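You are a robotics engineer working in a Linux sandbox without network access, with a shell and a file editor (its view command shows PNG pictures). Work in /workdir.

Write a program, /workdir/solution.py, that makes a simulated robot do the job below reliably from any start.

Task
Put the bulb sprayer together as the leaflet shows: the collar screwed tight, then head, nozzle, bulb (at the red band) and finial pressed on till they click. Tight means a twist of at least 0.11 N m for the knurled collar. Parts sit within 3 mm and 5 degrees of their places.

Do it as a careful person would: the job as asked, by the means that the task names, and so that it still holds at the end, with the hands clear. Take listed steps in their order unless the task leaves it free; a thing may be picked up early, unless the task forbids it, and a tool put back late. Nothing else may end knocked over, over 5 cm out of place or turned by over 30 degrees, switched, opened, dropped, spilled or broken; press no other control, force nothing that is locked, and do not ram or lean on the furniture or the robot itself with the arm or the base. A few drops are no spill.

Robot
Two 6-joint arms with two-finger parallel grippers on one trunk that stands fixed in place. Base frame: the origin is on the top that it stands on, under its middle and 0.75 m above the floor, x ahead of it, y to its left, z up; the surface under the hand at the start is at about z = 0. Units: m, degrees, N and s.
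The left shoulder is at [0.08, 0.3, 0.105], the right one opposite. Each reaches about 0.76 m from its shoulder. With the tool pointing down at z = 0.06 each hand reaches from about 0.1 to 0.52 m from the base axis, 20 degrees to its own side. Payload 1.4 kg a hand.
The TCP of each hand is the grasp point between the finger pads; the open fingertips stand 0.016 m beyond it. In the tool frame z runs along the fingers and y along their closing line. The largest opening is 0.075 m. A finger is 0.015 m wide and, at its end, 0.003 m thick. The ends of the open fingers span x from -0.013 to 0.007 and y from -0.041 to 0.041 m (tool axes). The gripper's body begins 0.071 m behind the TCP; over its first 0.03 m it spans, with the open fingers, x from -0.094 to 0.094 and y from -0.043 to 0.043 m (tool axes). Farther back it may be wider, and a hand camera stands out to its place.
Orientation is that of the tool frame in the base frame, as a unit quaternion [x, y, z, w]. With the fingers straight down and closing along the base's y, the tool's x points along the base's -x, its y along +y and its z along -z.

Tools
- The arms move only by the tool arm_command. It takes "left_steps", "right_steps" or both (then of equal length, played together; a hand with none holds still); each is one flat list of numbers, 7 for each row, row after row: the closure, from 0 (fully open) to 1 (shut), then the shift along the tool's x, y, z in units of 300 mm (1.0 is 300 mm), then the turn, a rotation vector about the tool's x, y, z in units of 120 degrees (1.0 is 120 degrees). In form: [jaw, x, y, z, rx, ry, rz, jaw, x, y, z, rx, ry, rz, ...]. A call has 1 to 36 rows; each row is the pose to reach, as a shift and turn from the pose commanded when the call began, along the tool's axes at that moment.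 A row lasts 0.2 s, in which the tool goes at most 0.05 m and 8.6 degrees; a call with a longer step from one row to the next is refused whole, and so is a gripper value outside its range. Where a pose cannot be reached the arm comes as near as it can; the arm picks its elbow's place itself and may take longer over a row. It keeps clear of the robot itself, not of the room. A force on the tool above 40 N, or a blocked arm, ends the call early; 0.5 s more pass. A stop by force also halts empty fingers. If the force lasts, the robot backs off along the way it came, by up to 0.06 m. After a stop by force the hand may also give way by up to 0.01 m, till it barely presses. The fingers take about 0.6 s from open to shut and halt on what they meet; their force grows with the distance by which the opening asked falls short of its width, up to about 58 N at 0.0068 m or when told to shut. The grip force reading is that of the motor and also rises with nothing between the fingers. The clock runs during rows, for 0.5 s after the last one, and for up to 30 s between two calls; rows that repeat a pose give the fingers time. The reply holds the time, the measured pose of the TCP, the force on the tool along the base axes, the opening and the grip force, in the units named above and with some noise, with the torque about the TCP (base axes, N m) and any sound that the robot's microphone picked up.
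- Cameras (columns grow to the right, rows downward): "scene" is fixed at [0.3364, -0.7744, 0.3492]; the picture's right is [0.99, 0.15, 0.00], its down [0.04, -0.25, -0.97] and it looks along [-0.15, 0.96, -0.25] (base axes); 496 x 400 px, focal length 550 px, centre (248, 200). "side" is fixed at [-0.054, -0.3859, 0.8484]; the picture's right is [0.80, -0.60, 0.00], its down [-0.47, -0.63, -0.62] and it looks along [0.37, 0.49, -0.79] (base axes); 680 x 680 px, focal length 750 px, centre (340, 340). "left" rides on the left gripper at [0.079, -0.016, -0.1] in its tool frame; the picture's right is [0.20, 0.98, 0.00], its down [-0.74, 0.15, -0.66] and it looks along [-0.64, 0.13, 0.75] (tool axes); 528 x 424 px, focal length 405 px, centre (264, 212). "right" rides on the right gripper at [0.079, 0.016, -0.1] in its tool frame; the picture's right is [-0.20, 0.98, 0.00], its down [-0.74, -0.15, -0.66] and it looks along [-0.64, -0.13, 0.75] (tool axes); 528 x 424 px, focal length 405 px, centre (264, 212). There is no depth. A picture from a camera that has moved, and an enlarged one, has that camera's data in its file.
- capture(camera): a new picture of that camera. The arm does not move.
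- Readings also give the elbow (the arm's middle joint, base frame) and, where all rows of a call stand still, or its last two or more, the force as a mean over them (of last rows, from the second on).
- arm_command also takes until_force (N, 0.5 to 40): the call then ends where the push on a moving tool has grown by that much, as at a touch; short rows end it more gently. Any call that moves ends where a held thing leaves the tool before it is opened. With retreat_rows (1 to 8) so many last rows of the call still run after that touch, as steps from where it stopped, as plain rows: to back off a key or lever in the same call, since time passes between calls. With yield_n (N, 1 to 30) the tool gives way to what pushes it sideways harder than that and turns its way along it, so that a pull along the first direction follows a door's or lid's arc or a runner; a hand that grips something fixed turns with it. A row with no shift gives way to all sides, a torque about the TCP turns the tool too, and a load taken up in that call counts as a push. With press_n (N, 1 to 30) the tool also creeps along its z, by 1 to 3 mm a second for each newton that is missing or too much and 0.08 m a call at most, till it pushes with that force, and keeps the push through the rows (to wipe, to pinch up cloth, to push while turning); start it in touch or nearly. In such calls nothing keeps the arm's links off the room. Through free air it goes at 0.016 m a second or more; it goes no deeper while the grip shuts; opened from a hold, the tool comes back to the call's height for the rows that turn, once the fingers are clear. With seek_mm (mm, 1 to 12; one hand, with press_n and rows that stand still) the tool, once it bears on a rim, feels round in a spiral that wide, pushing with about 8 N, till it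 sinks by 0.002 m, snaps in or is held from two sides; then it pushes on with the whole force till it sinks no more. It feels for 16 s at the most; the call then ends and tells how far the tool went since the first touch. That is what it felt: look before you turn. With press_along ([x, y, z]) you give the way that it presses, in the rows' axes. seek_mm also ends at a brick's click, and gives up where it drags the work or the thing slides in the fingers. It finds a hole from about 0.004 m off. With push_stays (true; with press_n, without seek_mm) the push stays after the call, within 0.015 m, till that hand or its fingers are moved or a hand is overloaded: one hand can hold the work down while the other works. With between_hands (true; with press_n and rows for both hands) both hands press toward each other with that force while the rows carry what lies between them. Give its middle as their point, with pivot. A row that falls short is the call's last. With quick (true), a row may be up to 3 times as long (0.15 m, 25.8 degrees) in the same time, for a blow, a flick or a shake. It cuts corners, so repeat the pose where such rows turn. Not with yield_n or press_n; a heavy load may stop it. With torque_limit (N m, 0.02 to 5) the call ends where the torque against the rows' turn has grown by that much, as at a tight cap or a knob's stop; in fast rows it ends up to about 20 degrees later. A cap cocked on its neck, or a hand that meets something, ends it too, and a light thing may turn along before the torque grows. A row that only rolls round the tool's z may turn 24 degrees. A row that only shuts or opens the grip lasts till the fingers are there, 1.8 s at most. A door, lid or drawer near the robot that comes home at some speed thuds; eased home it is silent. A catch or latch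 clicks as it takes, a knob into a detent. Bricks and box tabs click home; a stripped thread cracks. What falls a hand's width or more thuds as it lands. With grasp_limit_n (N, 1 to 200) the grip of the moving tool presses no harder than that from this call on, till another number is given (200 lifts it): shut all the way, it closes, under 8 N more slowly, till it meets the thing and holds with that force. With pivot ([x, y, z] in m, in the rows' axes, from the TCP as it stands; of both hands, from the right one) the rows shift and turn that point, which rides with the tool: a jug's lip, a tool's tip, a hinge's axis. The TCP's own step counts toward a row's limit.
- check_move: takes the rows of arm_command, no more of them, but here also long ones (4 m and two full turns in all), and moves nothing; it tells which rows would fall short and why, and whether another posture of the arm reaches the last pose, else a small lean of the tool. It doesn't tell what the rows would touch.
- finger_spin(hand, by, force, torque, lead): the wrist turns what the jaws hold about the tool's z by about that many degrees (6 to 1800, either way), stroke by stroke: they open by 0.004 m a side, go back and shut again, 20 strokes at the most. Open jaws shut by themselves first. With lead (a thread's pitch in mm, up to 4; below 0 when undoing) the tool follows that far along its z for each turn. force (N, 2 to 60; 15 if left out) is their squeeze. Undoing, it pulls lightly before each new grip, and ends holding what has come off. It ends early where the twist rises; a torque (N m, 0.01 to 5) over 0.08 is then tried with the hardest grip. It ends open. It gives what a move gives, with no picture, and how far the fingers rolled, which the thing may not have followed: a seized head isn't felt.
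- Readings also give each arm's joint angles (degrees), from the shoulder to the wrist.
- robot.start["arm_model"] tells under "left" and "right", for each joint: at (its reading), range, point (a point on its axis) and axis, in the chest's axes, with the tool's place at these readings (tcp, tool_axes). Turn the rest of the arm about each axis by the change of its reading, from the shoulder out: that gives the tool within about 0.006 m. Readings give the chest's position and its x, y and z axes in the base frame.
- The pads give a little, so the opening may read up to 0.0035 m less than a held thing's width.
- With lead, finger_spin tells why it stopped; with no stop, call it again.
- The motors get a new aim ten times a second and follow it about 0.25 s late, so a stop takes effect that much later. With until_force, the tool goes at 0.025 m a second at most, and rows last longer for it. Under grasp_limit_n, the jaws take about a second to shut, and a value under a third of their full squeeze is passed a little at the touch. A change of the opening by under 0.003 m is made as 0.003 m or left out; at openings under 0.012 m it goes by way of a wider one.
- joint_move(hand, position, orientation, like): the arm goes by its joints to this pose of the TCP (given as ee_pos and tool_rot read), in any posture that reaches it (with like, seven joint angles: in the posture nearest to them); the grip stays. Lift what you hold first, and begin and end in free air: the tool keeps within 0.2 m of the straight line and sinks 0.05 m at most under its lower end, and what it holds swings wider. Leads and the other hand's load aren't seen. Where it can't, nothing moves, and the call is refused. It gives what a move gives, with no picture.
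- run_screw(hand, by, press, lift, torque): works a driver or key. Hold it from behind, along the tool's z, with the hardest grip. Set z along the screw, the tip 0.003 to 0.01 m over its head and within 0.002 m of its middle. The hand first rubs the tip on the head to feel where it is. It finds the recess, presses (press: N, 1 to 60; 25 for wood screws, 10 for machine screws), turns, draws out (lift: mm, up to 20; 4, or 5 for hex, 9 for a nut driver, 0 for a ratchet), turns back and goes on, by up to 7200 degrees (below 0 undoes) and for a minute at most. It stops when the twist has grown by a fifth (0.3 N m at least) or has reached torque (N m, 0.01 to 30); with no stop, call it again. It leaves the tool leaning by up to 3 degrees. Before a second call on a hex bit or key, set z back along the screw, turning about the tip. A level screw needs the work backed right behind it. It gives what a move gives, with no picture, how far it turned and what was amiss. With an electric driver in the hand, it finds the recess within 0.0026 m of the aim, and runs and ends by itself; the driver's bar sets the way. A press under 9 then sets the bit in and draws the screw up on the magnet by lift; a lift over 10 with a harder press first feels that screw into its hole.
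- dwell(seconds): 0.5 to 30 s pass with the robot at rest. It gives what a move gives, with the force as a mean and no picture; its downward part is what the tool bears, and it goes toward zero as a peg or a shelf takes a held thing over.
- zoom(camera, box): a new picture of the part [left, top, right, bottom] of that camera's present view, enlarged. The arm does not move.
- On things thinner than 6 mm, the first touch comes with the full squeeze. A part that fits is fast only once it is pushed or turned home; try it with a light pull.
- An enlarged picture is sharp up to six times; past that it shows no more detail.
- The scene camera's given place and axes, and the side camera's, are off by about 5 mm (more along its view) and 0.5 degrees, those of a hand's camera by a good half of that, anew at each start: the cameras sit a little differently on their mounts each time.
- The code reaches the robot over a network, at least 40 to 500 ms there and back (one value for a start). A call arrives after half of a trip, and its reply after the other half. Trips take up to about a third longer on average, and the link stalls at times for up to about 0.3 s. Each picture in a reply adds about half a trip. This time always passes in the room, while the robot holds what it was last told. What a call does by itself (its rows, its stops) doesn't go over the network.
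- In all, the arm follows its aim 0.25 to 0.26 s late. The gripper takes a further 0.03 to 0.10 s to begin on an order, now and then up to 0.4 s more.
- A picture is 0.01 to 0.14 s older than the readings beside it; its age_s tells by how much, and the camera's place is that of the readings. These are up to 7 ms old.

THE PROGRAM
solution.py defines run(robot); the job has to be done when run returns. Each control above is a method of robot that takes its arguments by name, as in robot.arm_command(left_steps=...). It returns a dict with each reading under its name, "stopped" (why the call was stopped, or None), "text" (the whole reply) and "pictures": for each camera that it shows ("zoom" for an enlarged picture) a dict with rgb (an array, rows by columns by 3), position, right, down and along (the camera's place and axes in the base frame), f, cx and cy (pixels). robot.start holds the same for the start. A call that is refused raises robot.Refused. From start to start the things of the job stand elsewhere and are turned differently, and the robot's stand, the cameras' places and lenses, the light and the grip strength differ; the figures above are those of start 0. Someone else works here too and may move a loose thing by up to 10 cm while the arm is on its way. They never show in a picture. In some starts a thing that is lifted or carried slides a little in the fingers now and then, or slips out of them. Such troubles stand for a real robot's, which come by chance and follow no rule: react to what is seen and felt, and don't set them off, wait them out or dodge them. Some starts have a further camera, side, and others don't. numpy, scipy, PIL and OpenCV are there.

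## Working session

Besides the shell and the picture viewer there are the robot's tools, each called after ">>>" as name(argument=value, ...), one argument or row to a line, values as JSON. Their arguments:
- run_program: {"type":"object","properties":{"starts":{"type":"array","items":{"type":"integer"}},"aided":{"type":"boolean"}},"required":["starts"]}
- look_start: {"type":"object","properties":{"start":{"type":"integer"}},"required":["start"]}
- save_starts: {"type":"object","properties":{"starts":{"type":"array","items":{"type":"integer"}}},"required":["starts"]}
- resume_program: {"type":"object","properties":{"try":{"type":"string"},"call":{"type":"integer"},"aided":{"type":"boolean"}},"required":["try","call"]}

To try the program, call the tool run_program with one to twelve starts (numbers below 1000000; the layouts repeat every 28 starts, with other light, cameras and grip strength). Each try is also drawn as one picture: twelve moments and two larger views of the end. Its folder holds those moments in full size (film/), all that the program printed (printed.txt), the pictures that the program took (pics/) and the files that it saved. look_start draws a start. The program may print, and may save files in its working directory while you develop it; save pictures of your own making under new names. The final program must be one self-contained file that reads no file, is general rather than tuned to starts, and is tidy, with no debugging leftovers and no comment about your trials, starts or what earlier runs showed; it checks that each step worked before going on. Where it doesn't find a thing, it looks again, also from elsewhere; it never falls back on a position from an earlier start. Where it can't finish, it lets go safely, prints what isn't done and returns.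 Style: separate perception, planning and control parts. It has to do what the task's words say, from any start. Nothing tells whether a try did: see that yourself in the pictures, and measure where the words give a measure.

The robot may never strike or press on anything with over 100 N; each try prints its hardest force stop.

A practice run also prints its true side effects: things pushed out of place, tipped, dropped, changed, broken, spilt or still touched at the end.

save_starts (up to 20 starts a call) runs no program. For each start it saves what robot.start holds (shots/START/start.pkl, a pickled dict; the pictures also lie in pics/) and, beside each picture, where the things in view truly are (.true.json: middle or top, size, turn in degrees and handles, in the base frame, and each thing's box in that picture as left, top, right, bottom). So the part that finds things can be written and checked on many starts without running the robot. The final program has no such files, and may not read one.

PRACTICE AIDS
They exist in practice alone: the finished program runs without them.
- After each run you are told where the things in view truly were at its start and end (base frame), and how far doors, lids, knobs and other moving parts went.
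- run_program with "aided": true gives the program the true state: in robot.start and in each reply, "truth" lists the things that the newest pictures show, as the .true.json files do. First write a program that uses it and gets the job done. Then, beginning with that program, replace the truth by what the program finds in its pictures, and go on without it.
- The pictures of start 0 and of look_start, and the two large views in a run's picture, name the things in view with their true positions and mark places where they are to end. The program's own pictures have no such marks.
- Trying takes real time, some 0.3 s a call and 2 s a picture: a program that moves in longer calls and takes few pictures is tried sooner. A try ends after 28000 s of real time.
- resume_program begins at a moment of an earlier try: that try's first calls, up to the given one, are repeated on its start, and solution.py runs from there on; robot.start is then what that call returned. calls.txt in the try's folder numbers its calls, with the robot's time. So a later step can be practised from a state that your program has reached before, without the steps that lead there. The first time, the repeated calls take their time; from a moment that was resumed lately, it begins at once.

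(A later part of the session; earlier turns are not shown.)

```bash
cd /workdir; cat src/g_control.py; cat tmp/ed.py; cat dev/mk.sh
```

```text
# ======================================================================================
# Control
# ======================================================================================

def read_joints(hand, reply):
    """An arm's joint angles, made finer by the tool pose that is read beside them."""
    q = np.delete(reply[f"{hand}_joint angles"], 2)
    read = pose(reply[f"{hand}_ee_pos"], Rotation.from_quat(reply[f"{hand}_tool_rot"]).as_matrix())
    J, frames = jacobian(hand, q)
    weights = 1 / np.r_[[0.11 * MM] * 3, np.radians([0.06] * 3)]
    wanted = np.r_[twist_between(frames[-1], read, frames[-1][:3, 3]) * weights, np.zeros(6)]
    return q + np.degrees(np.linalg.lstsq(np.vstack([J * weights[:, None], np.eye(6) / np.radians(0.04)]), wanted, rcond=None)[0])


JOINT_STIFFNESS = np.array([150, 370, 350, 20, 15, 11.0])


def efforts(hand, q, force, lever):
    """The joints' torques with which a hand exerts a force at a lever from its TCP."""
    return jacobian(hand, q)[0].T @ np.r_[force, np.cross(lever, force)]


def yielding(hand, q, force, lever):
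    """Degrees by which each joint gives way under those torques."""
    return np.degrees(efforts(hand, q, force, lever) / JOINT_STIFFNESS)


class Rig:
    """Sends moves to the robot, takes pictures and keeps the scene up with the readings."""

    ROWS = 36
    PLAY = 2.5 * MM

    def __init__(self, robot, calibration, scene):
        self.robot, self.calibration, self.scene = robot, calibration, scene
        self.closure = dict.fromkeys(HANDS, 0.0)
        self.ways = dict.fromkeys(HANDS, np.zeros(6))
        self.reply, self.states, self.clicks = robot.start, {}, 0
        self.update()

    def update(self):
        for hand in HANDS:
            self.states[hand] = ArmState(hand, read_joints(hand, self.reply), self.ways[hand], self.reply[f"{hand}_finger_gap"])
            self.scene.put(hand, self.calibration.tool(self.states[hand]), self.states[hand].gap)

    def tool(self, hand):
        return self.scene.hands[hand][0]

    def gap(self, hand):
        return self.scene.hands[hand][1]

    def call(self, control, **arguments):
        try:
            self.reply = getattr(self.robot, control)(**arguments)
        except self.robot.Refused as refusal:
            raise Failed(f"{control} was refused: {refusal}") from None
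        self._listen(self.reply)
        self.update()
        return self.reply

    def _listen(self, reply):
        self.clicks += any("click" in line or "snap" in line for line in reply["text"].split("\n") if line.startswith("heard"))
        return reply

    @staticmethod
    def _rows(hand, joints, closure):
        """Rows that lead from the first of these commanded joint angles through the others."""
        tools = forward(hand, joints)
        steps = inverse(tools[0]) @ tools[1:]
        turns = np.degrees(Rotation.from_matrix(steps[:, :3, :3]).as_rotvec())
        return np.column_stack([np.full(len(steps), closure), steps[:, :3, 3] / 0.3, turns / 120]).ravel().tolist()

    def admits(self, hand, tools, gap):
        """Whether the robot's own guard lets a hand go through some poses. Nothing moves."""
        joints = np.array([self.calibration.joints_for(hand, T) for T in (self.tool(hand), *tools)])
        joints = np.vstack([np.linspace(joints[0], joints[1], 6), joints[2:]])
        try:
            text = self.robot.check_move(**{f"{hand}_steps": self._rows(hand, joints, 1 - gap / FULL_GAP)})["text"]
        except self.robot.Refused:
            return True
        short = re.search(r"fall short: row ([\d, ]+)", text)
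        return not short or int(short[1].split(",")[-1]) < len(joints) - len(tools)

    def send(self, joints, **options):
        """Plays joint angles for one hand or both. Returns why they stopped early, or None."""
        for hand, q in joints.items():
            for step in np.diff(q, axis=0):
                self.ways[hand] = np.clip(self.ways[hand] + step / 0.15, -1, 1)
        reply = self.call("arm_command", **{f"{hand}_steps": self._rows(hand, q, self.closure[hand]) for hand, q in joints.items()}, **options)
        return reply["stopped"] or ("out of reach" if "out of reach" in reply["text"] else None)

    def _joints(self, hand, tools):
        joints = np.array([self.calibration.joints_for(hand, T) for T in (self.tool(hand), *tools)])
        if np.isnan(joints).any():
            raise Failed(f"the {hand} arm is too short for its move")
        return joints

    def follow(self, hand, tools, **options):
        """Takes a hand through true poses."""
        tools = np.vstack([line_between(a, b, 0.04, 7.7) for a, b in zip((self.tool(hand), *tools), tools)])
        joints = self._joints(hand, tools)
        for first in range(0, len(tools), self.ROWS):
            stopped = self.send({hand: joints[first:first + self.ROWS + 1]}, **options)
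            if stopped and (self.reply["stopped"] or norm((self.tool(hand) - tools[:first + self.ROWS][-1])[:3, 3]) > 0.015):
                return stopped
        return None

    def straight(self, hand, goal, step=0.02, **options):
        return self.follow(hand, line_between(self.tool(hand), goal, step), **options)

    def stay(self, hand, rows, **options):
        return self.follow(hand, [self.tool(hand)] * rows, **options)

    def steer(self, hand, goal, point, axis, within, short, steps=7):
        """Brings a hand toward a pose along an axis, in short steps that each mend the sideways error of a point that
        rides with it (given at the goal). Going one way only keeps the joints' friction as it will be further in."""
        off = twist_between(goal, self.tool(hand), point)
        if norm(off[:3]) > 9 * MM or norm(off[3:]) > np.radians(3) or off[:3] @ axis < -1 * MM:
            self.straight(hand, shifted(goal, axis * 4 * MM))
        for _ in range(steps):
            off = twist_between(goal, self.tool(hand), point)
            ahead, aside = off[:3] @ axis, off[:3] - axis * (off[:3] @ axis)
            if norm(aside) < within and -1.2 * MM < ahead < short:
                return
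            step = np.r_[-0.8 * aside - axis * np.clip(0.7 * ahead, -2 * MM, 2.5 * MM), -0.8 * off[3:]]
            self.follow(hand, [twisted(self.tool(hand), step, point + off[:3])])

    def force(self, hand):
        return np.array(self.reply.get(f"{hand}_mean force", self.reply[f"{hand}_ft_force"]))

    def _unload(self, commands):
        self.send({hand: np.linspace(command, self.states[hand].q, 5) for hand, command in commands.items()})

    def push(self, hand, way, point, most, brace=None):
        """Pushes ever harder along a line, up to a force or till a click is heard; a second hand may brace against it.
        The joints are soft, so each is commanded ahead by what it will yield, and what it still yields is mended."""
        ways = {hand: way, **({brace: -way} if brace else {})}
        first = {h: self.tool(h) for h in ways}
        commands = {h: self.states[h].q for h in ways}
        offs = dict.fromkeys(ways, np.zeros(6))
        force, idle, clicks = 0.0, self.force(hand) @ way, self.clicks
        for _ in range(18):
            more, goals = np.clip(most - force, 1.5, 3.5), {}
            for h, along in ways.items():
                q, lever = self.states[h].q, first[h][:3, 3] - point
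                shift = offs[h][:3] - way * (offs[h][:3] @ way) * (h == hand)
                mend = np.linalg.solve(jacobian(h, q)[0], np.r_[shift + np.cross(offs[h][3:], lever), offs[h][3:]])
                goals[h] = commands[h] + yielding(h, q, along * more, -lever) - np.clip(0.6 * np.degrees(mend), -3, 3)
            stopped = self.send({h: np.linspace(commands[h], goals[h], 3)[[0, 1, 2, 2, 2]] for h in ways})
            if stopped and stopped != "out of reach":
                raise Failed(f"the push was cut short: {stopped}")
            commands, force = goals, 0.5 * idle - self.force(hand) @ way
            for h, along in ways.items():
                self.states[h].load = -efforts(h, self.states[h].q, along * max(force - 2, 0), point - first[h][:3, 3])
                offs[h] = twist_between(first[h], self.calibration.tool(self.states[h]), point)
            strayed = any(norm(np.cross(off[:3], way)) > 6 * MM or norm(off[:3]) > 0.015 or norm(off[3:]) > np.radians(6) for off in offs.values())
            self.trace(force, offs.values(), commands)
            if self.clicks > clicks or force > most - 1 or strayed or stopped:
                break
        self._unload(commands)

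    def trace(self, *a):
        pass

    def screw(self, hand, tools, force, torque):
        """Turns a hand through poses while it bears down with a force. Returns whether the torque stopped it."""
        joints = self._joints(hand, shifted(tools, -Z * self.PLAY))
        joints[1:] += [yielding(hand, q, -Z * force, 0 * Z) for q in joints[1:]]
        stopped = self.send({hand: np.linspace(joints[0], joints[1], 4)})
        stopped = stopped or self.send({hand: joints[1:]}, torque_limit=torque)
        if not self.reply["stopped"]:
            self._unload({hand: self.states[hand].q + joints[-1] - self._joints(hand, tools[-1:])[-1]})
        if stopped and "torque" not in stopped:
            raise Failed(f"the turn was cut short: {stopped}")
        return bool(stopped)

    def jaws(self, hand, gap, **options):
        self.closure[hand] = float(np.clip(1 - gap / FULL_GAP, 0, 1))
        self.stay(hand, 1, **options)

    def look(self, hand, points=None):
        """A picture from a hand's camera, enlarged round the points if there are any."""
        state = self.states[hand]
        where = self.calibration.camera(state)
        if points is None:
            picture = self._listen(self.robot.capture(camera=hand))["pictures"][hand]
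        else:
            eye = Eye(self.robot.start["pictures"][hand], where)
            pixels = np.clip(eye.project(points), 0, eye.size)
            half = eye.size / 2 * np.clip((np.ptp(pixels, axis=0) / eye.size).max(), 1 / 6, 0.98)
            middle = np.clip((pixels.min(0) + pixels.max(0)) / 2, half, eye.size - half)
            box = np.r_[middle - half, middle + half].astype(int).tolist()
            picture = self._listen(self.robot.zoom(camera=hand, box=box))["pictures"]["zoom"]
        return self.scene.block(View(picture, where, state), hand, self.tool(hand))
def sub(f,a,b,n=1):
    f='/workdir/'+f; s=open(f).read(); assert a in s,(f,a); open(f,'w').write(s.replace(a,b) if n==0 else s.replace(a,b,n))
def between(f,a,b,new):
    f='/workdir/'+f; s=open(f).read(); i=s.index(a); j=s.index(b,i) if b else len(s); open(f,'w').write(s[:i]+new+s[j:])
#!/bin/bash
# usage: mk.sh [extra files...]  -> solution.py
cd /workdir; cat src/[a-z]_*.py "$@" > solution.py; python3 -m py_compile solution.py && wc -l solution.py
```

```bash
cd /workdir; sed -n 285,350p src/f_plan.py; cat dev/mock.py; cat dev/dbg.py dev/x9.py dev/full.py
```

```text
            return [(solve_joints(hand, line[-1]), line) for line in found]

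        def free_part(joints):
            tools = forward(hand, joints)
            wanted = [c - 0.5 * MM + 0.3 * norm(tools[:, :3, 3] - T[:3, 3]) for c, T in zip(ends, (start, goal))]
            return np.argmin(np.r_[room.clearance(tools, gap, load) > np.minimum(np.minimum(*wanted), margin), False])

        outs, ins = exits(start, ends[0]), exits(goal, ends[1])
        pairs = sorted(itertools.product(outs, ins), key=lambda pair: len(pair[0][1]) + len(pair[1][1]))
        corners = next(([a, b] for (a, _), (b, _) in pairs if free_part(line := self._sweep(hand, a, b)) == len(line)), None)
        corners = corners or self._search(hand, [q for q, _ in outs], [q for q, _ in ins], free_part)
        if corners is None:
            return None
        out, back = (next(line for q, line in side if q is corner) for side, corner in ((outs, corners[0]), (ins, corners[-1])))
        legs = [out[1:]] + [forward(hand, self._sweep(hand, a, b)) for a, b in zip(corners, corners[1:])]
        return np.vstack([np.vstack([leg, leg[-1:]]) for leg in legs] + [back[-2::-1]])

    @staticmethod
    def parking(hand):
        return forward(hand, np.array([-5, -25, 105, 55, 90, 0.0]))

    # ---- viewpoints

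    def _lookouts(self, hand, targets, distances, elevations):
        """Random tool poses within reach from which a hand's camera has each target in its picture."""
        draw = functools.partial(self.random.uniform, size=len(targets))
        R = turn(Z, draw(0, 360)) @ turn(Y, 90 + draw(*elevations)) @ turn(Z, draw(0, 360))
        cameras = pose(targets - R[:, :, 2] * draw(*distances)[:, None], R @ turn(X, draw(-16, 8)) @ turn(Y, draw(-20, 20)))
        tools = cameras @ inverse(self.calibration.mount[hand])
        return tools[self.margin(hand, tools) > 8]

    def eye(self, hand, tool, **traits):
        eye = Eye(self.lenses[hand], tool @ self.calibration.mount[hand])
        vars(eye).update(traits)
        return self.scene.block(eye, hand, tool)

    def shown(self, hand, tool, points, solids=()):
        """Which points a hand's camera would show."""
        eye = self.eye(hand, tool)
        seen = eye.shows(eye.project(points), 12)
        seen[seen] = ~hidden(eye, points[seen], solids)
        return seen

    def survey(self, hand, points, wanted, count, floor):
        """Viewpoints from which a hand sees most of the points; `wanted` weighs them and shrinks for those seen."""
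        targets = points[self.random.choice(len(points), 4000, p=wanted / wanted.sum())]
        for distances, elevations in (((0.2, 0.34), (45, 90)), ((0.24, 0.45), (25, 90))):
            tools = self._lookouts(hand, targets, distances, elevations)
            tools = tools[self._alone(hand, floor=floor).clearance(tools, FULL_GAP) > 0.025][:120] if len(tools) else tools
            if len(tools) >= 8 * count:
                break
        if len(tools) < count:
            return []
        cameras = tools @ self.calibration.mount[hand]
        worth = np.array([self.shown(hand, tool, points) for tool in tools]) * ramp(cdist(cameras[:, :3, 3], points), 0.55, 0.3)
        chosen = []
        for _ in range(count):
            best = np.argmax(worth @ wanted)
            chosen.append(tools[best])
            wanted *= 1 - 0.7 * worth[best]
            worth[best] = 0
        ordered = [self.scene.hands[hand][0]]
        while chosen:
            ordered.append(chosen.pop(np.argmin([np.abs(solve_joints(hand, T) - solve_joints(hand, ordered[-1])).max() for T in chosen])))
        return ordered[1:]

# dry run of the job's control flow with a perfect robot and blind perception:  mock.py LAYOUT|RUN_FOLDER [seed]
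import os,sys
os.environ['OPENBLAS_NUM_THREADS']='1'
os.chdir('/workdir')
exec(open('tmp/p1.py').read().split("if __name__")[0])
arg=sys.argv[1]; seed=int(sys.argv[2]) if len(sys.argv)>2 else 0
_truth=truth
def truth(s):
    T={}
    for f in glob.glob(f'shots/{s}/pics/*.true.json'):
        for t in json.load(open(f))['things']:
            if t['centre'][2]>-0.05: T[t['name'].split()[-1]]=t
    return T
class Robot:
    class Refused(Exception): pass
    def __init__(s):
        s.T={h:Planner.parking(h) for h in HANDS}; s.gap=dict.fromkeys(HANDS,FULL_GAP); s.width={h:0 for h in HANDS}; s.n=0; s.rows=0; s.start=dict(s.reply(),pictures=LENS)
    def reply(s):
        r=dict(text='',stopped=None,time_s=0)
        for h in HANDS:
            r[h+'_joint angles']=np.insert(solve_joints(h,s.T[h]),2,0); r[h+'_ee_pos']=s.T[h][:3,3]; r[h+'_tool_rot']=Rotation.from_matrix(s.T[h][:3,:3]).as_quat(); r[h+'_finger_gap']=s.gap[h]; r[h+'_ft_force']=np.zeros(3)
        return r
    def arm_command(s,**k):
        s.n+=1
        for h in HANDS:
            if h+'_steps' in k:
                R=np.reshape(k[h+'_steps'],(-1,7)); assert 1<=len(R)<=36; s.rows+=len(R); last=np.eye(4)
                for r in R:
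                    D=pose(r[1:4]*0.3,Rotation.from_rotvec(np.radians(r[4:]*120)).as_matrix()); d=inverse(last)@D; last=D
                    v=np.degrees(Rotation.from_matrix(d[:3,:3]).as_rotvec())
                    if norm(d[:3,3])>0.05 or norm(v)>8.6: print('   STEP TOO LONG',norm(d[:3,3]),v); raise s.Refused('long')
                s.T[h]=s.T[h]@D; s.gap[h]=max((1-r[0])*FULL_GAP,s.width[h] if r[0]==1 else 0)
        return s.reply()
rb=Robot(); job=Job(rb); out=[]
if arg.isdigit(): sc,_=world(int(arg),seed); W=sc.poses; B=sc.board
else:
    st=pickle.load(open(arg,'rb')); W=st['poses']; B=st['board']
def survey(j):
    j.scene.board=B; j.scene.poses.update(W); j.rig.update()
STEPS[0]=('find',survey)
Job.recheck=lambda j,n,h: j.around(n,0.008)
def measure(j,h,n): j.scene.mating(h,n)
Job.measure=measure
PICK=[]; _take=Job.take
def take(j,n,p):
    PICK.append((n,p.__dict__)); rb.width[p.hand]=p.width; out.append(n[:3]+':'+desc(p,j.scene,n).replace('lean ','').replace(' tilt ','/')); _take(j,n,p)
Job.take=take
_gc=Job.grip_collar
def gc(j,h,t): rb.width[h]=COLLAR_WIDTH; out.append('gc%s%d'%(h[0],len(t))); return _gc(j,h,t)
Job.grip_collar=gc
def push(r,*a): r.clicks+=1
Rig.push=push
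def screw(r,h,tools,*a): r.follow(h,tools); return job.turned>600
Rig.screw=screw
def locate(j,n,views=()): out.append('LOCATE '+n); j.doubted.discard(n)
Job.locate=locate
import traceback
def note(j,w,*a):
    if w=='mishap' and os.environ.get('DUMP'):
        pickle.dump(dict(cal=j.calibration.__dict__,scene=j.scene.__dict__,lens=LENS,pick=PICK[-1] if PICK else None),open('tmp/mock%s.pkl'%arg,'wb')); _p(arg,*out,a[0],flush=True); os._exit(0)
    if w=='mishap': out.append('\n   MISHAP %s | %s\n'%(a[0],' < '.join('%s:%d'%(f.name,f.lineno) for f in traceback.extract_tb(a[0].__traceback__)[::-1][:4])))
Job.note=note
_J=Job; Job=lambda r: job
t0=time.time(); _p=print
def print(*a,**k):
    if not str(a[0]).startswith('Mishap:'): out.append(' '.join(map(str,a)))
try: run(rb)
except Exception: out.append(traceback.format_exc())
_p(arg,*out,'| calls %d rows %d %.0fs'%(rb.n,rb.rows,time.time()-t0),flush=True)


# ---------------- dev hooks
import os,pickle,time,glob
np.set_printoptions(precision=1,suppress=True,linewidth=200)
G=dict(n=0,calls=0,truth={},job=None,verbose=True,t0=time.time())
def P(*a):
    with open('log.txt','a') as f: print(*a,file=f)
import threading
def watchdog(seconds):
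    def bark():
        print('WATCHDOG',flush=True); import faulthandler,sys; faulthandler.dump_traceback(file=sys.stdout); os._exit(3)
    if G.get('dog'): G['dog'].cancel()
    G['dog']=threading.Timer(seconds,bark); G['dog'].daemon=True; G['dog'].start()
watchdog(420)
def _draw(view,bodies,others=()):
    im=view.rgb.copy(); solids=[s for b in bodies for s in b.solids()]+list(others)
    for b,c in zip(bodies,[(0,255,0),(0,255,255),(255,0,255)]):
        for u in Outline(view,b,solids,160).pixels: cv2.circle(im,tuple(int(x) for x in np.rint(u*16)),13,c,-1,cv2.LINE_AA,4)
    return im
def _name(b): return [n for n,s in SHAPES.items() if s is b.members[0][0]][0]
_fit=fit_bodies
def fit_bodies(views,bodies,others=(),*a,**k):
    before=[b.pose for b in bodies]; vb=[v.pose for v in views]
    _fit(views,bodies,others,*a,**k); G['n']+=1
    if not G['verbose']: return
    P('  fit%03d'%G['n'],*['%s d%s a%.1f s%.2f c%.2f;'%(_name(b),twist_between(p,b.pose,b.centre)[:3]*1000,np.degrees(norm(twist_between(p,b.pose,b.centre)[3:])),b.support,b.colour) for b,p in zip(bodies,before)],
      'views',*[twist_between(p,v.pose,bodies[0].centre)[:3]*1000 for p,v in zip(vb[1:],views[1:])])
    cv2.imwrite('fit%03d_%s.jpg'%(G['n'],_name(bodies[0])),np.hstack([_draw(v,bodies,others) for v in views[:4]])[:,:,::-1])
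class Spy:
    def __init__(s,robot): s._r=robot; s.start=robot.start; s.Refused=robot.Refused; s._note(robot.start)
    def _note(s,r):
        for t in r.get('truth') or []: G['truth'][t['name'].split()[-1]]=t
    def __getattr__(s,name):
        def f(**k):
            G['calls']+=1
            try: r=getattr(s._r,name)(**k)
            except s._r.Refused as e: P('REFUSED',name,e); G['calls']-=1; raise
            s._note(r)
            if name not in('zoom','capture'):
                extra=[l[:90] if 'changed by as much' in l else l for l in r['text'].split('\n') if l and not l.startswith(('left_','right_','time_s','chest','left joints','right joints','stops so far'))]
                opts={a:b for a,b in k.items() if not a.endswith('_steps') and a not in('position','orientation','press_along')}
                if (opts and opts!={'until_force':9}) or extra or r['stopped']:
                    hs=[k['hand']] if 'hand' in k else [h for h in HANDS if h+'_steps' in k]
                    P('   #%d %.0fs'%(G['calls'],r['time_s']),name,opts,*['%s F%s T%s gap%.1f'%(h[0],np.array(r[h+'_ft_force']),r[h+'_ft_torque'],r[h+'_finger_gap']*1000) for h in hs],'STOP' if r['stopped'] else '',' | '.join(extra)[:400])
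            return r
        return f
def truth_rel(*names):
    T=G['truth']; f=np.array(T['flacon']['centre'])-Z*0.039
    P('  TRUTH flacon',f*1000,T['flacon']['yaw'],T['flacon']['tilt'],*['%s %s y%s t%s;'%(n,(np.array(T[n]['centre'])-f)*1000,T[n]['yaw'],T[n]['tilt']) for n in names if n in T])
def from_truth(job):
    T=G['truth']; sc=job.scene; B=sc.board; tb=T['board']; M=B@inverse(pose([*tb['centre'][:2],BOARD_TOP],turn(Z,tb['yaw']+90)))
    sc.poses['tube']=B@pose(np.array([45,220,63])*MM); sc.poses['nozzle']=B@pose(np.array([-45,-228,14])*MM,axes(Y,Z)); sc.poses['bulb']=B@pose(np.array([65,-142.5,20])*MM,axes(-Y,Z))
    for n in ['flacon','ring','collar','head','finial']:
        S=SHAPES[n]; c=apply(M,T[n]['centre']); t=T[n]['tilt']; best=(-1,None)
        W=[v for v in job.views if v.shows(v.project(c),25)]
        for R in [turn(Z,a)@turn(X,t)@turn(Z,f) for a in (range(0,360,10) if t%180 else [0]) for f in ((0,180) if n=='head' else (0,))]:
            b=Body([(S,np.eye(4))],pose(c-R@S.centre,R),information(3*MM,5 if t%180 else 0.1),reach=4*MM)
            s=np.sum([colour_match(v,b,[]) for v in W[:4]],0); s=s[1]/max(s[0],1)
            if s>best[0]: best=(s,b)
        b=best[1]; first=[v.pose for v in W]
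        if t%180: fit_bodies(W[:4],[b])
        for v,p in zip(W,first): v.pose=p
        sc.poses[n]=shifted(b.pose,-Z*Room(sc,'left').ground(apply(b.pose,S.hull)).min())
def save(job,tag):
    st=dict(cal=job.calibration.__dict__,scene=job.scene.__dict__,closure=job.rig.closure,ways=job.rig.ways,calls=G['calls'],n=G['n'],truth=G['truth'],
            lens={h:job.planner.lenses[h] for h in HANDS},extra=G.get('extra'),job={k:v for k,v in job.__dict__.items() if k in('doubted','widths','station','turned')})
    pickle.dump(st,open('ck_%s.pkl'%tag,'wb')); P('== checkpoint',tag,'call',G['calls'],'real %.0fs'%(time.time()-G['t0']))
def restore(robot,path):
    st=pickle.load(open(path,'rb')); robot.start=dict(robot.start,pictures=st['lens']); job=Job(robot)
    job.calibration.__dict__.update(st['cal']); job.scene.__dict__.update(st['scene']); job.rig.closure=st['closure']; job.rig.ways=st['ways']
    G.update(calls=st['calls'],n=st['n'],extra=st.get('extra')); G['truth']=dict(st['truth'],**G['truth']); job.__dict__.update(st.get('job',{})); job.rig.update(); return job
def dump_views(views,name):
    pickle.dump([dict(rgb=v.rgb,f=v.f,middle=v.middle,pose=v.pose,grippers=v.grippers,balls=v.balls,state=v.state.__dict__) for v in views],open(name,'wb'))
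_steer=Rig.steer
def steer(self,hand,goal,point,axis,*a):
    offs=[]; f=self.follow
    def follow(h,t,**k):
        r=f(h,t,**k); o=twist_between(goal,self.tool(hand),point)[:3]*1000; offs.append('%.1f/%.1f'%(norm(np.cross(o,axis)),o@axis)); return r
    self.follow=follow
    try: _steer(self,hand,goal,point,axis,*a)
    finally: del self.follow
    P('  steer',*offs)
Rig.steer=steer
def off(job,n): P('  off',n,job.scene.short_of_seat(n)*1000,'angle %.1f'%angle_between(job.scene.poses[n][:3,2],job.scene.seat(n)[:3,2]))
import traceback
def _trace(self,force,offs,commands):
    P('    push %.1f'%force,*['%s %s F%s'%(o[:3]*1000,np.degrees(o[3:]),self.force(h)) for o,(h,c) in zip(offs,commands.items())])
Rig.trace=_trace
Finder.trace=lambda s,n,b,r,v: P('    cand %s %d,%d t%d r%.2f s%.2f c%.2f v%d'%(n,*(b.centre[:2]*1000),angle_between(b.pose[:3,2],Z),r,b.support,b.colour,len(v)))
_find=Finder.find
def find(*a):
    G['verbose']=False
    try: return _find(*a)
    finally: G['verbose']=True
Finder.find=find
def _note(job,what,*a):
    if what=='views': dump_views(a[0],'survey.pkl'); P('board',job.calibration.board*[1000,1000,1],job.calibration.misfit,len(job.calibration.sights)); save(job,'survey')
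    elif what=='locate':
        P('  locate',a[0],'%.2f'%a[1],None if a[2] is None else a[2][:3,3]*1000,len(a[3]))
        if a[3] and len(a[3])!=16: dump_views(a[3][-10:],'views_%s_%d.pkl'%(a[0],G['calls']))
    elif what in('lined','entered'): P(' ',what,end=''); off(job,a[0])
    elif what=='mishap':
        P('MISHAP #%d'%G['calls'],a[0],'|',' < '.join('%s:%d'%(f.name,f.lineno) for f in traceback.extract_tb(a[0].__traceback__)[::-1][:4])); save(job,'mishap%d'%G['calls'])
    else: P(' ',what,*a)
Job.note=_note
def P(*a,**k):
    with open('log.txt','a') as f: print(*a,file=f,**k)
_take=Job.take
def take(job,n,p):
    P('take',n,p.hand,'lean %.0f'%np.degrees(np.arctan2(np.hypot(*p.grasp[:2,2])*np.sign(p.grasp[2,0]),-p.grasp[2,2])),'LAY' if p.lay is not None else '','#%d'%G['calls']); _take(job,n,p)
Job.take=take
_persist=Job.persist
def persist(job,step,*a):
    _persist(job,step,*a); save(job,step.__name__+''.join(a[1:])); P('   cpu %.0f'%time.process_time())
Job.persist=persist
_run=run

_pair=fit_pair
def fit_pair(views,bodies,others,hinge):
    names={id(s):n for n,s in SHAPES.items()}; pack=lambda L:[(names[id(s)],T) for s,T in L]
    pickle.dump(dict(views=[dict(rgb=v.rgb,f=v.f,middle=v.middle,pose=v.pose,grippers=v.grippers,balls=v.balls,state=v.state.__dict__) for v in views],
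        bodies=[dict(b.__dict__,members=pack(b.members)) for b in bodies],others=pack(others),hinge=hinge),open('pair%03d.pkl'%G['calls'],'wb'))
    G['verbose']=False; n=G['n']; vb=views[1].pose
    try: out=_pair(views,bodies,others,hinge)
    finally: G['verbose']=True
    P('  pair%03d x%d'%(G['calls'],G['n']-n),*['%s d%s a%.1f s%.2f c%.2f;'%(_name(b),twist_between(p.pose,b.pose,b.centre)[:3]*1000,np.degrees(norm(twist_between(p.pose,b.pose,b.centre)[3:])),b.support,b.colour) for b,p in zip(out,bodies)],'view',twist_between(vb,views[1].pose,bodies[0].centre)[:3]*1000)
    cv2.imwrite('pair%03d.jpg'%G['calls'],np.hstack([_draw(v,out,others) for v in views])[:,:,::-1]); return out
_jaws=Rig.jaws
def jaws(r,h,gap,**k):
    _jaws(r,h,gap,**k)
    if gap==0: P('  shut',h,'%.1f'%(r.gap(h)*1000),'#%d'%G['calls'])
Rig.jaws=jaws
def run(robot):
    watchdog(2400)
    try: _run(Spy(robot))
    except Exception: P(traceback.format_exc()); print('CRASH',traceback.format_exc().splitlines()[-1])
```

```bash
cd /workdir; cat src/c_percept.py; cat src/e_find.py
```

```text
# ======================================================================================
# Perception
# ======================================================================================

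def ramp(value, low, high):
    return np.clip((value - low) / (high - low), 0, 1)


def sample(image, pixels):
    """Bilinear look-up of an image at pixels (n, m, 2)."""
    pixels = np.ascontiguousarray(pixels, np.float32)
    return cv2.remap(image, pixels[..., 0], pixels[..., 1], cv2.INTER_LINEAR, borderMode=cv2.BORDER_REPLICATE)


def information(shift, turn_degrees, frame=np.eye(3)):
    """Information matrix for independent errors along and about the axes of a frame."""
    both = np.kron(np.eye(2), frame)
    return both / np.r_[np.ones(3) * shift, np.radians(np.ones(3) * turn_degrees)] ** 2 @ both.T


# How far a camera may be off: the one whose arm is the measure for the moment, and any other.
FIRM, LOOSE = information(0.05 * MM, 0.01), information(1.5 * MM, 0.3)


class Eye:
    """A pinhole camera, with how far its pose may be off, the grippers (pose, gap) and arms that may stand in its way,
    and the berth that a ray has to give a gripper."""

    def __init__(self, picture, where):
        self.pose, self.f = where, picture["f"]
        self.middle, self.size = np.array([picture["cx"], picture["cy"]]) - 0.5, np.array(picture["rgb"].shape[1::-1])
        self.grippers, self.balls = [], np.zeros((0, 4))
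        self.slack, self.berth = LOOSE, 0.5 * MM

    def project(self, points):
        local = (points - self.pose[:3, 3]) @ self.pose[:3, :3]
        return local[..., :2] / np.maximum(local[..., 2:], 1e-3) * self.f + self.middle

    def rays(self, pixels):
        flat = (np.asarray(pixels, float) - self.middle) / self.f
        return np.concatenate([flat, np.ones_like(flat[..., :1])], -1) @ self.pose[:3, :3].T

    def on_level(self, pixels, height):
        rays = self.rays(pixels)
        return self.pose[:3, 3] + rays * (height - self.pose[2, 3]) / np.minimum(rays[..., 2:], -1e-3)

    def shows(self, pixels, border=3):
        return ((pixels > border) & (pixels < self.size - 1 - border)).all(-1)

    def scale_at(self, point):
        """Pixels for each metre at a point."""
        return self.f / max((point - self.pose[:3, 3]) @ self.pose[:3, 2], 0.02)


class View(Eye):
    """A picture from a hand's camera, with the arm's state when it was taken."""

    def __init__(self, picture, where, state):
        super().__init__(picture, where)
        self.rgb, self.state = np.asarray(picture["rgb"]), state
        self._materials = self._marks = None

    def channels(self, blur):
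        """Brightness, redness and yellowness; the last two hardly depend on the exposure."""
        logs = np.log(cv2.GaussianBlur(self.rgb.astype(np.float32), (0, 0), blur) + 12)
        return cv2.transform(logs, np.array([[0.33, 0.34, 0.33], [1, -1, 0], [0, 1, -1]], np.float32))

    def materials(self):
        """For each material, how much each pixel looks like it (0 to 1)."""
        if self._materials is None:
            bright, red, yellow = cv2.split(self.channels(0.8))
            looks = np.zeros((9,) + bright.shape, np.float32)
            plain = ramp(np.hypot(red, yellow), 0.3, 0.15)
            looks[BRASS] = np.maximum(ramp(yellow - 0.9 * np.maximum(red, 0), 0.1, 0.28), 0.7 * ramp(bright, 5.4, 5.5))
            looks[RED] = looks[GLASS] = ramp(red - 1.2 * np.maximum(yellow, 0), 0.12, 0.35)
            looks[GREEN] = ramp(-red, 0.2, 0.35)
            looks[SILVER] = looks[WHITE] = plain * ramp(bright, 4.3, 4.8)
            looks[WOOD] = ramp(yellow, 0.1, 0.2) * ramp(red, 0.05, 0.12)
            looks[DARK] = ramp(bright, 4.7, 4.3)
            self._materials = looks
        return self._materials

    def marks(self):
        """The same, but the metals count only where they stand out: brass by its colour, silver by its glints."""
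        if self._marks is None:
            small = cv2.resize(self.rgb, None, fx=100 / self.f, fy=100 / self.f, interpolation=cv2.INTER_AREA)
            round_about = cv2.resize(cv2.medianBlur(small, 29), self.size.tolist()).astype(np.float32)
            change = np.log((cv2.GaussianBlur(self.rgb.astype(np.float32), (0, 0), 0.8) + 12) / (round_about + 12))
            bright = np.ascontiguousarray(self.channels(0.8)[..., 0])
            glints = cv2.GaussianBlur(np.abs(bright - cv2.GaussianBlur(bright, (0, 0), self.f / 160)), (0, 0), self.f / 250)
            self._marks = self.materials().copy()
            self._marks[BRASS] *= cv2.GaussianBlur(ramp(norm(change), 0.12, 0.35), (0, 0), 1.0)
            self._marks[[SILVER, WHITE]] *= ramp(glints, 0.025, 0.07)
        return self._marks

    def looks_like(self, materials, pixels):
        at = np.clip(np.rint(pixels).astype(int), 0, self.size - 1)
        return self.materials()[materials, at[..., 1], at[..., 0]]


RAY_STEPS = np.r_[np.arange(0.6, 8, 0.8), np.geomspace(8.5, 150, 28)] * MM
EYE_STEPS = np.arange(76, 160, 4) * MM


def hidden(view, points, solids=()):
    """Whether points are hidden from a view by solids (shape, pose) or by the robot."""
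    eye = view.pose[:3, 3]
    ways, lengths = unit(eye - points), norm(eye - points)
    path = points[:, None] + ways[:, None] * np.minimum(RAY_STEPS, lengths[:, None])[..., None]
    along = np.clip(ways @ view.balls[:, :3].T - (ways * points).sum(1)[:, None], 0, lengths[:, None])
    out = (norm(points[:, None] + along[..., None] * ways[:, None] - view.balls[:, :3]) < view.balls[:, 3]).any(1)
    for shape, T in solids:
        local = (path - T[:3, 3]) @ T[:3, :3]
        near = norm(local - shape.centre) < shape.radius
        inside = np.zeros(near.shape, bool)
        inside[near] = shape.distance(local[near]) < -0.22 * MM
        out |= inside.any(1)
    path = np.hstack([path, eye - ways[:, None] * np.minimum(EYE_STEPS, lengths[:, None])[..., None]])
    for T, gap in view.grippers:
        out |= (gripper_distance((path - T[:3, 3]) @ T[:3, :3], gap) < view.berth).any(1)
    return out


@dataclass
class Body:
    """Parts that move as one, with how far (shift and turn, as 6 x 6 information) their pose may be off, how far to
    search for them, the centre and extent of the region that matters, and how many of the parts are not loose.
    A fit fills in the rest."""
    members: list
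    pose: np.ndarray
    information: np.ndarray
    reach: float = 3 * MM
    centre: np.ndarray = None
    extent: float = np.inf
    fast: int = None
    support: float = 0.0
    colour: float = 0.0

    def __post_init__(self):
        if self.centre is None:
            self.centre = np.mean([apply(T, shape.centre) for shape, T in self.solids()], axis=0)

    def solids(self):
        return [(shape, self.pose @ T) for shape, T in self.members]


class Outline:
    """The edges of a body as one view should show them."""

    def __init__(self, view, body, solids, count):
        rows = []
        for shape, T in body.solids()[:body.fast]:
            spacing = np.clip(max(min(shape.radius, body.extent) * 12 / count, 3 / view.scale_at(T[:3, 3])), 0.6 * MM, 2.5 * MM)
            local = shape.edges(apply(inverse(T), view.pose[:3, 3]), spacing)
            rows.append(np.column_stack([apply(T, local[:, :3]), local[:, 3:6] @ T[:3, :3].T, local[:, 6:9] @ T[:3, :3].T, local[:, 9:]]))
        rows = np.vstack(rows)
        rows = rows[view.shows(view.project(rows[:, :3])) & (norm(rows[:, :3] - body.centre) < body.extent)]
        rows = rows[~hidden(view, rows[:, :3], solids)]
        self.view, self.points = view, rows[:, :3]
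        self.material, self.beyond, self.crisp = rows[:, 9].astype(int), rows[:, 10].astype(int), rows[:, 11]
        self.pixels = view.project(self.points)
        self.tangents = unit(view.project(self.points + 1e-4 * rows[:, 3:6]) - self.pixels)
        self.normals = self.tangents[:, ::-1] * [1, -1]
        inward = view.project(self.points + 1e-4 * rows[:, 6:9]) - self.pixels
        self.normals *= np.where((self.normals * inward).sum(1) > 0, -1, 1)[:, None]
        self.scale = view.scale_at(self.points.mean(0)) if len(rows) else 1.0

    def strength(self, image, pixels, step):
        """How much each place (n, m, 2) looks like its edge, judged `step` pixels to either side of it."""
        across = self.normals[:, None] * step
        change = sample(image, pixels + across) - sample(image, pixels - across)
        size = norm(change * np.array([1, 1.6, 1.6], np.float32))
        inner = self.view.looks_like(self.material[:, None], pixels - 1.8 * across)
        outer = self.view.looks_like(self.material[:, None], pixels + 1.8 * across)
        same = (self.beyond == self.material)[:, None]
        fits = np.where(same, 0.3 + 0.4 * np.maximum(inner, outer), (0.35 + 0.65 * inner) * (1 - 0.45 * outer))
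        return size / (size + 0.15) * fits * self.view.shows(pixels, 1), size

    def best_shift(self, reach):
        """The shift in the picture, up to `reach` metres, that puts the outline on the most edges."""
        step = max(1.0, reach * self.scale / 14)
        grid = np.stack(np.meshgrid(*[np.arange(-14, 15) * step] * 2), -1).reshape(-1, 2)
        grid = grid[norm(grid) <= reach * self.scale + 1]
        score = self.crisp @ self.strength(self.view.channels(max(0.8, 0.5 * step)), self.pixels[:, None] + grid, max(1.0, 0.7 * step))[0]
        return grid[np.argmax(score * (1 - 0.15 * (norm(grid) / norm(grid).max()) ** 2))]

    def measure(self, image, reach):
        """For each point the way (pixels, along its normal) to the likeliest edge, and that edge's strength."""
        half = max(2.5, reach * self.scale)
        offsets = np.linspace(-half, half, 2 * int(np.ceil(half / 0.75)) + 1)
        places = self.pixels[:, None] + offsets[:, None] * self.normals[:, None]
        found = [self.strength(image, places + along * self.tangents[:, None], 1.0) for along in (-1.5, 0, 1.5)]
        strength, size = np.mean(found, axis=0)
        peaks = (size[:, 1:-1] >= size[:, :-2]) & (size[:, 1:-1] >= size[:, 2:])
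        rated = strength[:, 1:-1] * peaks
        best = np.argmax(rated * np.exp(-0.8 * (offsets[1:-1] / half) ** 2), axis=1)
        rows = np.arange(len(best))
        a, b, c = (size[rows, best + k] for k in range(3))
        fine = np.clip(0.5 * (a - c) / np.minimum(a - 2 * b + c, -1e-6), -0.5, 0.5)
        return offsets[best + 1] + fine * (offsets[1] - offsets[0]), rated[rows, best]

    def slopes(self, centre):
        """Pixels that each point moves along its normal for a twist about a centre."""
        R = self.view.pose[:3, :3]
        local = (self.points - self.view.pose[:3, 3]) @ R
        sideways = np.column_stack([self.normals, -(self.normals * local[:, :2]).sum(1) / local[:, 2]])
        shift = sideways * (self.view.f / local[:, 2:]) @ R.T
        return np.hstack([shift, np.cross(self.points - centre, shift)])


def colour_match(view, body, solids):
    """How many of the body's surface points the view should show, and the sum of how well their colours agree."""
    seen, total = 0, 0.0
    for shape, T in body.solids():
        points, materials = apply(T, shape.skin[:, :3]), shape.skin[:, 6].astype(int)
        facing = (shape.skin[:, 3:6] @ T[:3, :3].T * unit(view.pose[:3, 3] - points)).sum(1)
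        use = np.flatnonzero((facing > 0.3) & (materials != NONE) & view.shows(view.project(points)) & (norm(points - body.centre) < body.extent))
        use = use[~hidden(view, points[use], solids)]
        seen, total = seen + len(use), total + view.looks_like(materials[use], view.project(points[use])).sum()
    return seen, total


def fit_bodies(views, bodies, others=(), count=160):
    """Moves the bodies, and within their slack the views too, till the bodies' outlines lie on the pictures' edges."""
    middle = bodies[0].centre
    movers = [(b, b.pose, b.centre, b.information) for b in bodies] + [(v, v.pose, middle, v.slack) for v in views]
    images = [view.channels(0.8) for view in views]
    for reach in (None, 1.5 * MM, 1.0 * MM, 0.7 * MM, 0.45 * MM, 0.3 * MM, 0.3 * MM):
        solids = [solid for body in bodies for solid in body.solids()] + list(others)
        found = []
        for (b, body), (v, view) in itertools.product(enumerate(bodies), enumerate(views)):
            outline = Outline(view, body, solids, count)
            if len(outline.points) < 8:
                continue
            if reach is None:
                way, weight = outline.normals @ outline.best_shift(body.reach), np.full(len(outline.points), 0.03)
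            else:
                way, weight = outline.measure(images[v], reach)
            slope = np.zeros((len(way), 6 * len(movers)))
            slope[:, 6 * b:6 * b + 6] = outline.slopes(body.centre)
            slope[:, 6 * (len(bodies) + v):6 * (len(bodies) + v + 1)] = -outline.slopes(middle)
            width = max(0.7, 0.35 * (reach or body.reach) * outline.scale)
            found.append((slope, way, weight, outline.crisp, np.full(len(way), width), np.full(len(way), b)))
        if not found:
            return
        slope, way, weight, crisp, width, owner = map(np.concatenate, zip(*found))
        prior, pull = np.zeros((6 * len(movers),) * 2), np.zeros(6 * len(movers))
        for k, (mover, first, centre, known) in enumerate(movers):
            prior[6 * k:6 * k + 6, 6 * k:6 * k + 6] = known
            pull[6 * k:6 * k + 6] = known @ twist_between(mover.pose, first, centre)
        step = np.zeros(len(pull))
        for _ in range(5):
            trust = weight * crisp / (width ** 2 + (way - slope @ step) ** 2) * (20 if reach is None else 0.5)
            normal = slope.T @ (slope * trust[:, None]) + prior
            step = np.linalg.solve(normal, slope.T @ (trust * way) + pull)
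        for k, (mover, _, centre, _) in enumerate(movers):
            mover.pose = twisted(mover.pose, step[6 * k:6 * k + 6], centre)
    agrees = (np.abs(way - slope @ step) < 1.5 * width) & (weight > 0.12)
    for b, body in enumerate(bodies):
        seen, total = np.sum([colour_match(view, body, solids) for view in views], axis=0)
        body.support, body.colour = crisp @ (agrees & (owner == b)) / max(crisp @ (owner == b), 1), total / max(seen, 1)


def fit_pair(views, bodies, others, hinge):
    """Fits a held part and the thing that it goes on, from several guesses. The part may have swung in the jaws about
    the hinge, the thing may have been pushed aside, and the second camera is only roughly known."""
    best, seconds = [None, None], [(0, views[1].pose)]

    def score(body, first):
        off = twist_between(first.pose, body.pose, first.centre)
        return body.support + 0.5 * body.colour - 5 * norm(off[:3]) - 0.2 * norm(off[3:])

    def attempt(*guesses):
        fitted = [replace(body, reach=reach) for body, reach in guesses]
        views[1].pose = max(seconds, key=lambda second: second[0])[1]
        fit_bodies(views, fitted, others)
        seconds.append((sum(map(score, fitted, bodies)), views[1].pose))
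        for k in (0, 1):
            best[k] = max(fitted[k], best[k] or fitted[k], key=lambda body: score(body, bodies[k]))
        return fitted

    part, base = bodies
    attempt((part, 4 * MM), (base, 5 * MM))
    attempt((part, 1 * MM), (base, 1 * MM))
    if best[1].support < 0.62:
        attempt((best[0], 1 * MM), (base, 13 * MM))
    for swing in (0, -14, 14, -30, 30):
        if best[0].support < 0.55:
            swung = twisted(part.pose, np.r_[0, 0, 0, hinge[:3, 1] * np.radians(swing)], hinge[:3, 3])
            attempt((replace(part, pose=swung, information=part.information / 4), 9 * MM), (best[1], 1 * MM))
    return attempt((best[0], 1 * MM), (best[1], 1 * MM))


def doubt(eyes, bodies, axis):
    """The error that a fit from these eyes would leave in the shift between two bodies with a common centre, chiefly across an axis."""
    normal = block_diag(*[body.information for body in bodies], *[eye.slack for eye in eyes])
    solids = [solid for body in bodies for solid in body.solids()]
    for (b, body), (v, eye) in itertools.product(enumerate(bodies), enumerate(eyes, 2)):
        outline = Outline(eye, body, solids, 60)
        slope = np.zeros((len(outline.points), len(normal)))
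        slope[:, 6 * b:6 * b + 6] = outline.slopes(body.centre)
        slope[:, 6 * v:6 * v + 6] = -slope[:, 6 * b:6 * b + 6]
        normal += slope.T * outline.crisp @ slope
    between = np.eye(3, len(normal)) - np.eye(3, len(normal), 6)
    spread = between @ np.linalg.solve(normal, between.T)
    return np.sqrt(np.trace(spread) - 0.8 * axis @ spread @ axis)

EDGE_TILTS = {"ring": (28,), "head": (83, 127), "finial": (115,), "collar": (25,)}


def ground_height(board, points):
    local = (points - board[:3, 3]) @ board[:3, :2]
    return BOARD_TOP * (np.abs(local) < BOARD_HALF).all(-1)


def grounded(name, T, board):
    """The pose set down on the board or the table and, where that is flat, tipped into the way that the part rests."""
    shape = SHAPES[name]
    if name == "ring" and T[2, 2] < 0:
        T = T @ pose(2 * shape.centre, turn(X, 180))
    tilt, levels = angle_between(T[:3, 2], Z), np.unique(ground_height(board, apply(T, shape.hull)))
    error = min((rest - tilt for rest in REST_TILTS[name]), key=abs)
    if abs(error) < (12 if len(levels) == 1 else 7):
        T = twisted(T, np.r_[0, 0, 0, unit(np.cross(Z, T[:3, 2])) * np.radians(error)], apply(T, shape.centre))
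    return shifted(T, Z * min(levels - apply(T, shape.hull)[:, 2].min(), key=abs))


class Finder:
    """Finds resting parts in pictures taken from several places."""

    STEP = 4 * MM
    GRID = np.stack(np.meshgrid(np.arange(-0.06, 0.47, STEP), np.arange(-0.42, 0.47, STEP), [0], indexing="ij"), -1)[:, :, 0]
    SHIFTS = np.stack(np.meshgrid(np.arange(-4, 5), np.arange(-4, 5), [0]), -1).reshape(-1, 3) * 2 * MM

    def __init__(self, views, board):
        self.views, self.board = views, board
        self.ground = self.GRID + Z * ground_height(board, self.GRID)[..., None]
        self.weights = [self._weights(view) for view in views]

    def _weights(self, view):
        """How well a view shows each place of the grid."""
        points = self.ground[1::3, 1::3] + Z * 0.01
        seen = view.shows(view.project(points), 8)
        seen[seen] = ~hidden(view, points[seen])
        return cv2.resize(seen * np.minimum(0.25 / norm(points - view.pose[:3, 3]), 1.2) ** 2, self.GRID.shape[1::-1])

    def shown(self, points):
        """How well the views together show some points."""
        cells = np.clip(np.rint((points - self.GRID[0, 0])[:, :2] / self.STEP).astype(int), 0, np.array(self.GRID.shape[:2]) - 1)
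        return sum((weight[cells[:, 0], cells[:, 1]] for weight in self.weights), np.zeros(len(points)))

    def places(self, name, others):
        """The places where the views most agree in showing a patch of a part's materials."""
        shape = SHAPES[name]
        size = min(shape.radius, 0.03) / self.STEP
        points = self.ground + Z * (0.035 if name == "flacon" else 0.01)
        votes = sum(weight * sample(sum(float(share) * marks for share, marks in zip(shape.shares, view.marks()) if share), view.project(points))
                    for view, weight in zip(self.views, self.weights))
        votes = votes / (sum(self.weights) + 0.3) * ((self.GRID - self.board[:3, 3]) @ self.board[:3, 0] < BOARD_HALF[0] + 0.012)
        taken = np.zeros(votes.shape, np.uint8)
        for other, T in others:
            cells = np.clip(np.rint((apply(T, other.skin[:, :3]) - self.GRID[0, 0])[:, :2] / self.STEP).astype(int), 0, np.array(votes.shape) - 1)
            taken[cells[:, 0], cells[:, 1]] = 1
        votes *= 1 - cv2.dilate(taken, np.ones((5, 5), np.uint8))
        votes = cv2.GaussianBlur(votes, (0, 0), 0.55 * size) - 0.7 * cv2.GaussianBlur(votes, (0, 0), 1.6 * size)
        found, best = [], votes.max()
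        while len(found) < 3 and votes.max() > max(0.02, 0.35 * best):
            found.append(np.unravel_index(np.argmax(votes), votes.shape))
            votes *= norm(self.GRID - self.GRID[found[-1]]) > 1.5 * size * self.STEP
        return found

    def _views_of(self, cell):
        """Up to four views that show a place well and from different sides."""
        worth = np.array([weight[cell] for weight in self.weights])
        rays, chosen = unit([view.pose[:3, 3] - self.ground[cell] for view in self.views]), []
        while len(chosen) < 4 and worth.max() > 0.05:
            chosen.append(np.argmax(worth))
            worth = worth * np.minimum(norm(rays - rays[chosen[-1]]) / 0.4, 1) ** 0.5
        return [self.views[k] for k in chosen]

    @staticmethod
    def likeness(name, poses, views, shifts):
        """For each pose and each shift of it, how well the part's colours agree with the views."""
        shape = SHAPES[name]
        skin = shape.coloured[np.linspace(0, len(shape.coloured) - 1, 220).astype(int)]
        materials, R = skin[:, 6].astype(int), poses[:, :3, :3].transpose(0, 2, 1)
        points, normals = skin[:, :3] @ R + poses[:, None, :3, 3], skin[:, 3:6] @ R
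        rarity, middle, total = 1 + 1.5 * (shape.shares[materials] < 0.2), points.mean((0, 1)), 0
        for view in views:
            weights = np.maximum(normals @ unit(view.pose[:3, 3] - middle), 0) * rarity
            pixels = view.project(points).astype(np.float32)[:, None] + (view.project(middle + shifts) - view.project(middle)).astype(np.float32)[:, None]
            at = np.clip((pixels + 0.5).astype(int), 0, view.size - 1)
            total += (view.marks()[materials, at[..., 1], at[..., 0]] * weights[:, None]).sum(-1) / weights.sum(-1)[:, None]
        return total / len(views)

    def guesses(self, name, members, place, views):
        """For each way in which a part can rest about a place, the pose that agrees best with the views."""
        shape, found = SHAPES[name], []
        at_edge = np.ptp(ground_height(self.board, place + self.SHIFTS * 2.5)) > 0
        shifts = self.SHIFTS * (2 if name in ("tube", "bulb") else 1)
        for tilt in REST_TILTS[name] + (EDGE_TILTS.get(name, ()) if at_edge else ()):
            poses = np.array([resting(name, place, tilt, yaw, spin) for spin in ((0, 180) if name == "head" and tilt else [0])
                              for yaw in (range(0, 360, 20) if tilt % 180 or name == "head" else [0])])
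            hulls = shape.hull @ poses[:, :3, :3].transpose(0, 2, 1) + poses[:, None, :3, 3]
            poses[:, 2, 3] += np.minimum((ground_height(self.board, hulls) - hulls[..., 2]).max(1), 4 * MM)
            table = self.likeness(name, poses, views, shifts)
            best, shift = np.unravel_index(table.argmax(), table.shape)
            found.append((table.max(), shifted(poses[best], shifts[shift])))
        found = [T for score, T in found if score > 0.7 * max(score for score, _ in found)]
        if any(member is SHAPES["head"] for member, _ in members[1:]):
            turned = pose(found[0][:3, 3], turn(Z, np.arange(0, 360, 10)))
            return [turned[self.likeness("head", turned @ SEATS["head"], views, shifts).max(1).argmax()]]
        return found

    def _fit(self, name, members, T, views, others):
        body = Body(members, T, information([5 * MM, 5 * MM, 2.5 * MM], [0.5, 0.5, 6] if name == "flacon" else 6), 4 * MM)
        fit_bodies([copy.copy(view) for view in views], [body], others, 70)
        rating = np.sqrt(body.support * self.likeness(name, body.pose[None], views, np.zeros((1, 3)))[0, 0]) * (1 - 0.3 / len(views) ** 2)
        self.trace(name, body, rating, views)
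        inside = any(other.distance(apply(inverse(place) @ body.pose, SHAPES[name].skin[:, :3])).min() < -4 * MM for other, place in others)
        return 0.0 if inside else rating, body.pose

    def find(self, name, members, others, hints=()):
        """How sure (0 to 1) the best-fitting pose of a part is, and that pose. `others` are the solids known
        to be about, and `hints` are poses off the ground that it may have."""
        found = [(0.0, None)]
        for T in hints:
            views = self._views_of(np.unravel_index(np.argmin(norm(self.GRID - T[:3, 3] * [1, 1, 0])), self.GRID.shape[:2]))
            found += [self._fit(name, members, T, views, others)] if views else []
        for cell in self.places(name, others):
            views = self._views_of(cell)
            if views and max(rating for rating, _ in found) < 0.66:
                fits = [self._fit(name, members, T, views, others) for T in self.guesses(name, members, self.ground[cell], views)]
                found += [(rating, grounded(name, T, self.board)) for rating, T in fits]
        return max(found, key=lambda option: option[0])

    def trace(self, *a):
        pass
```

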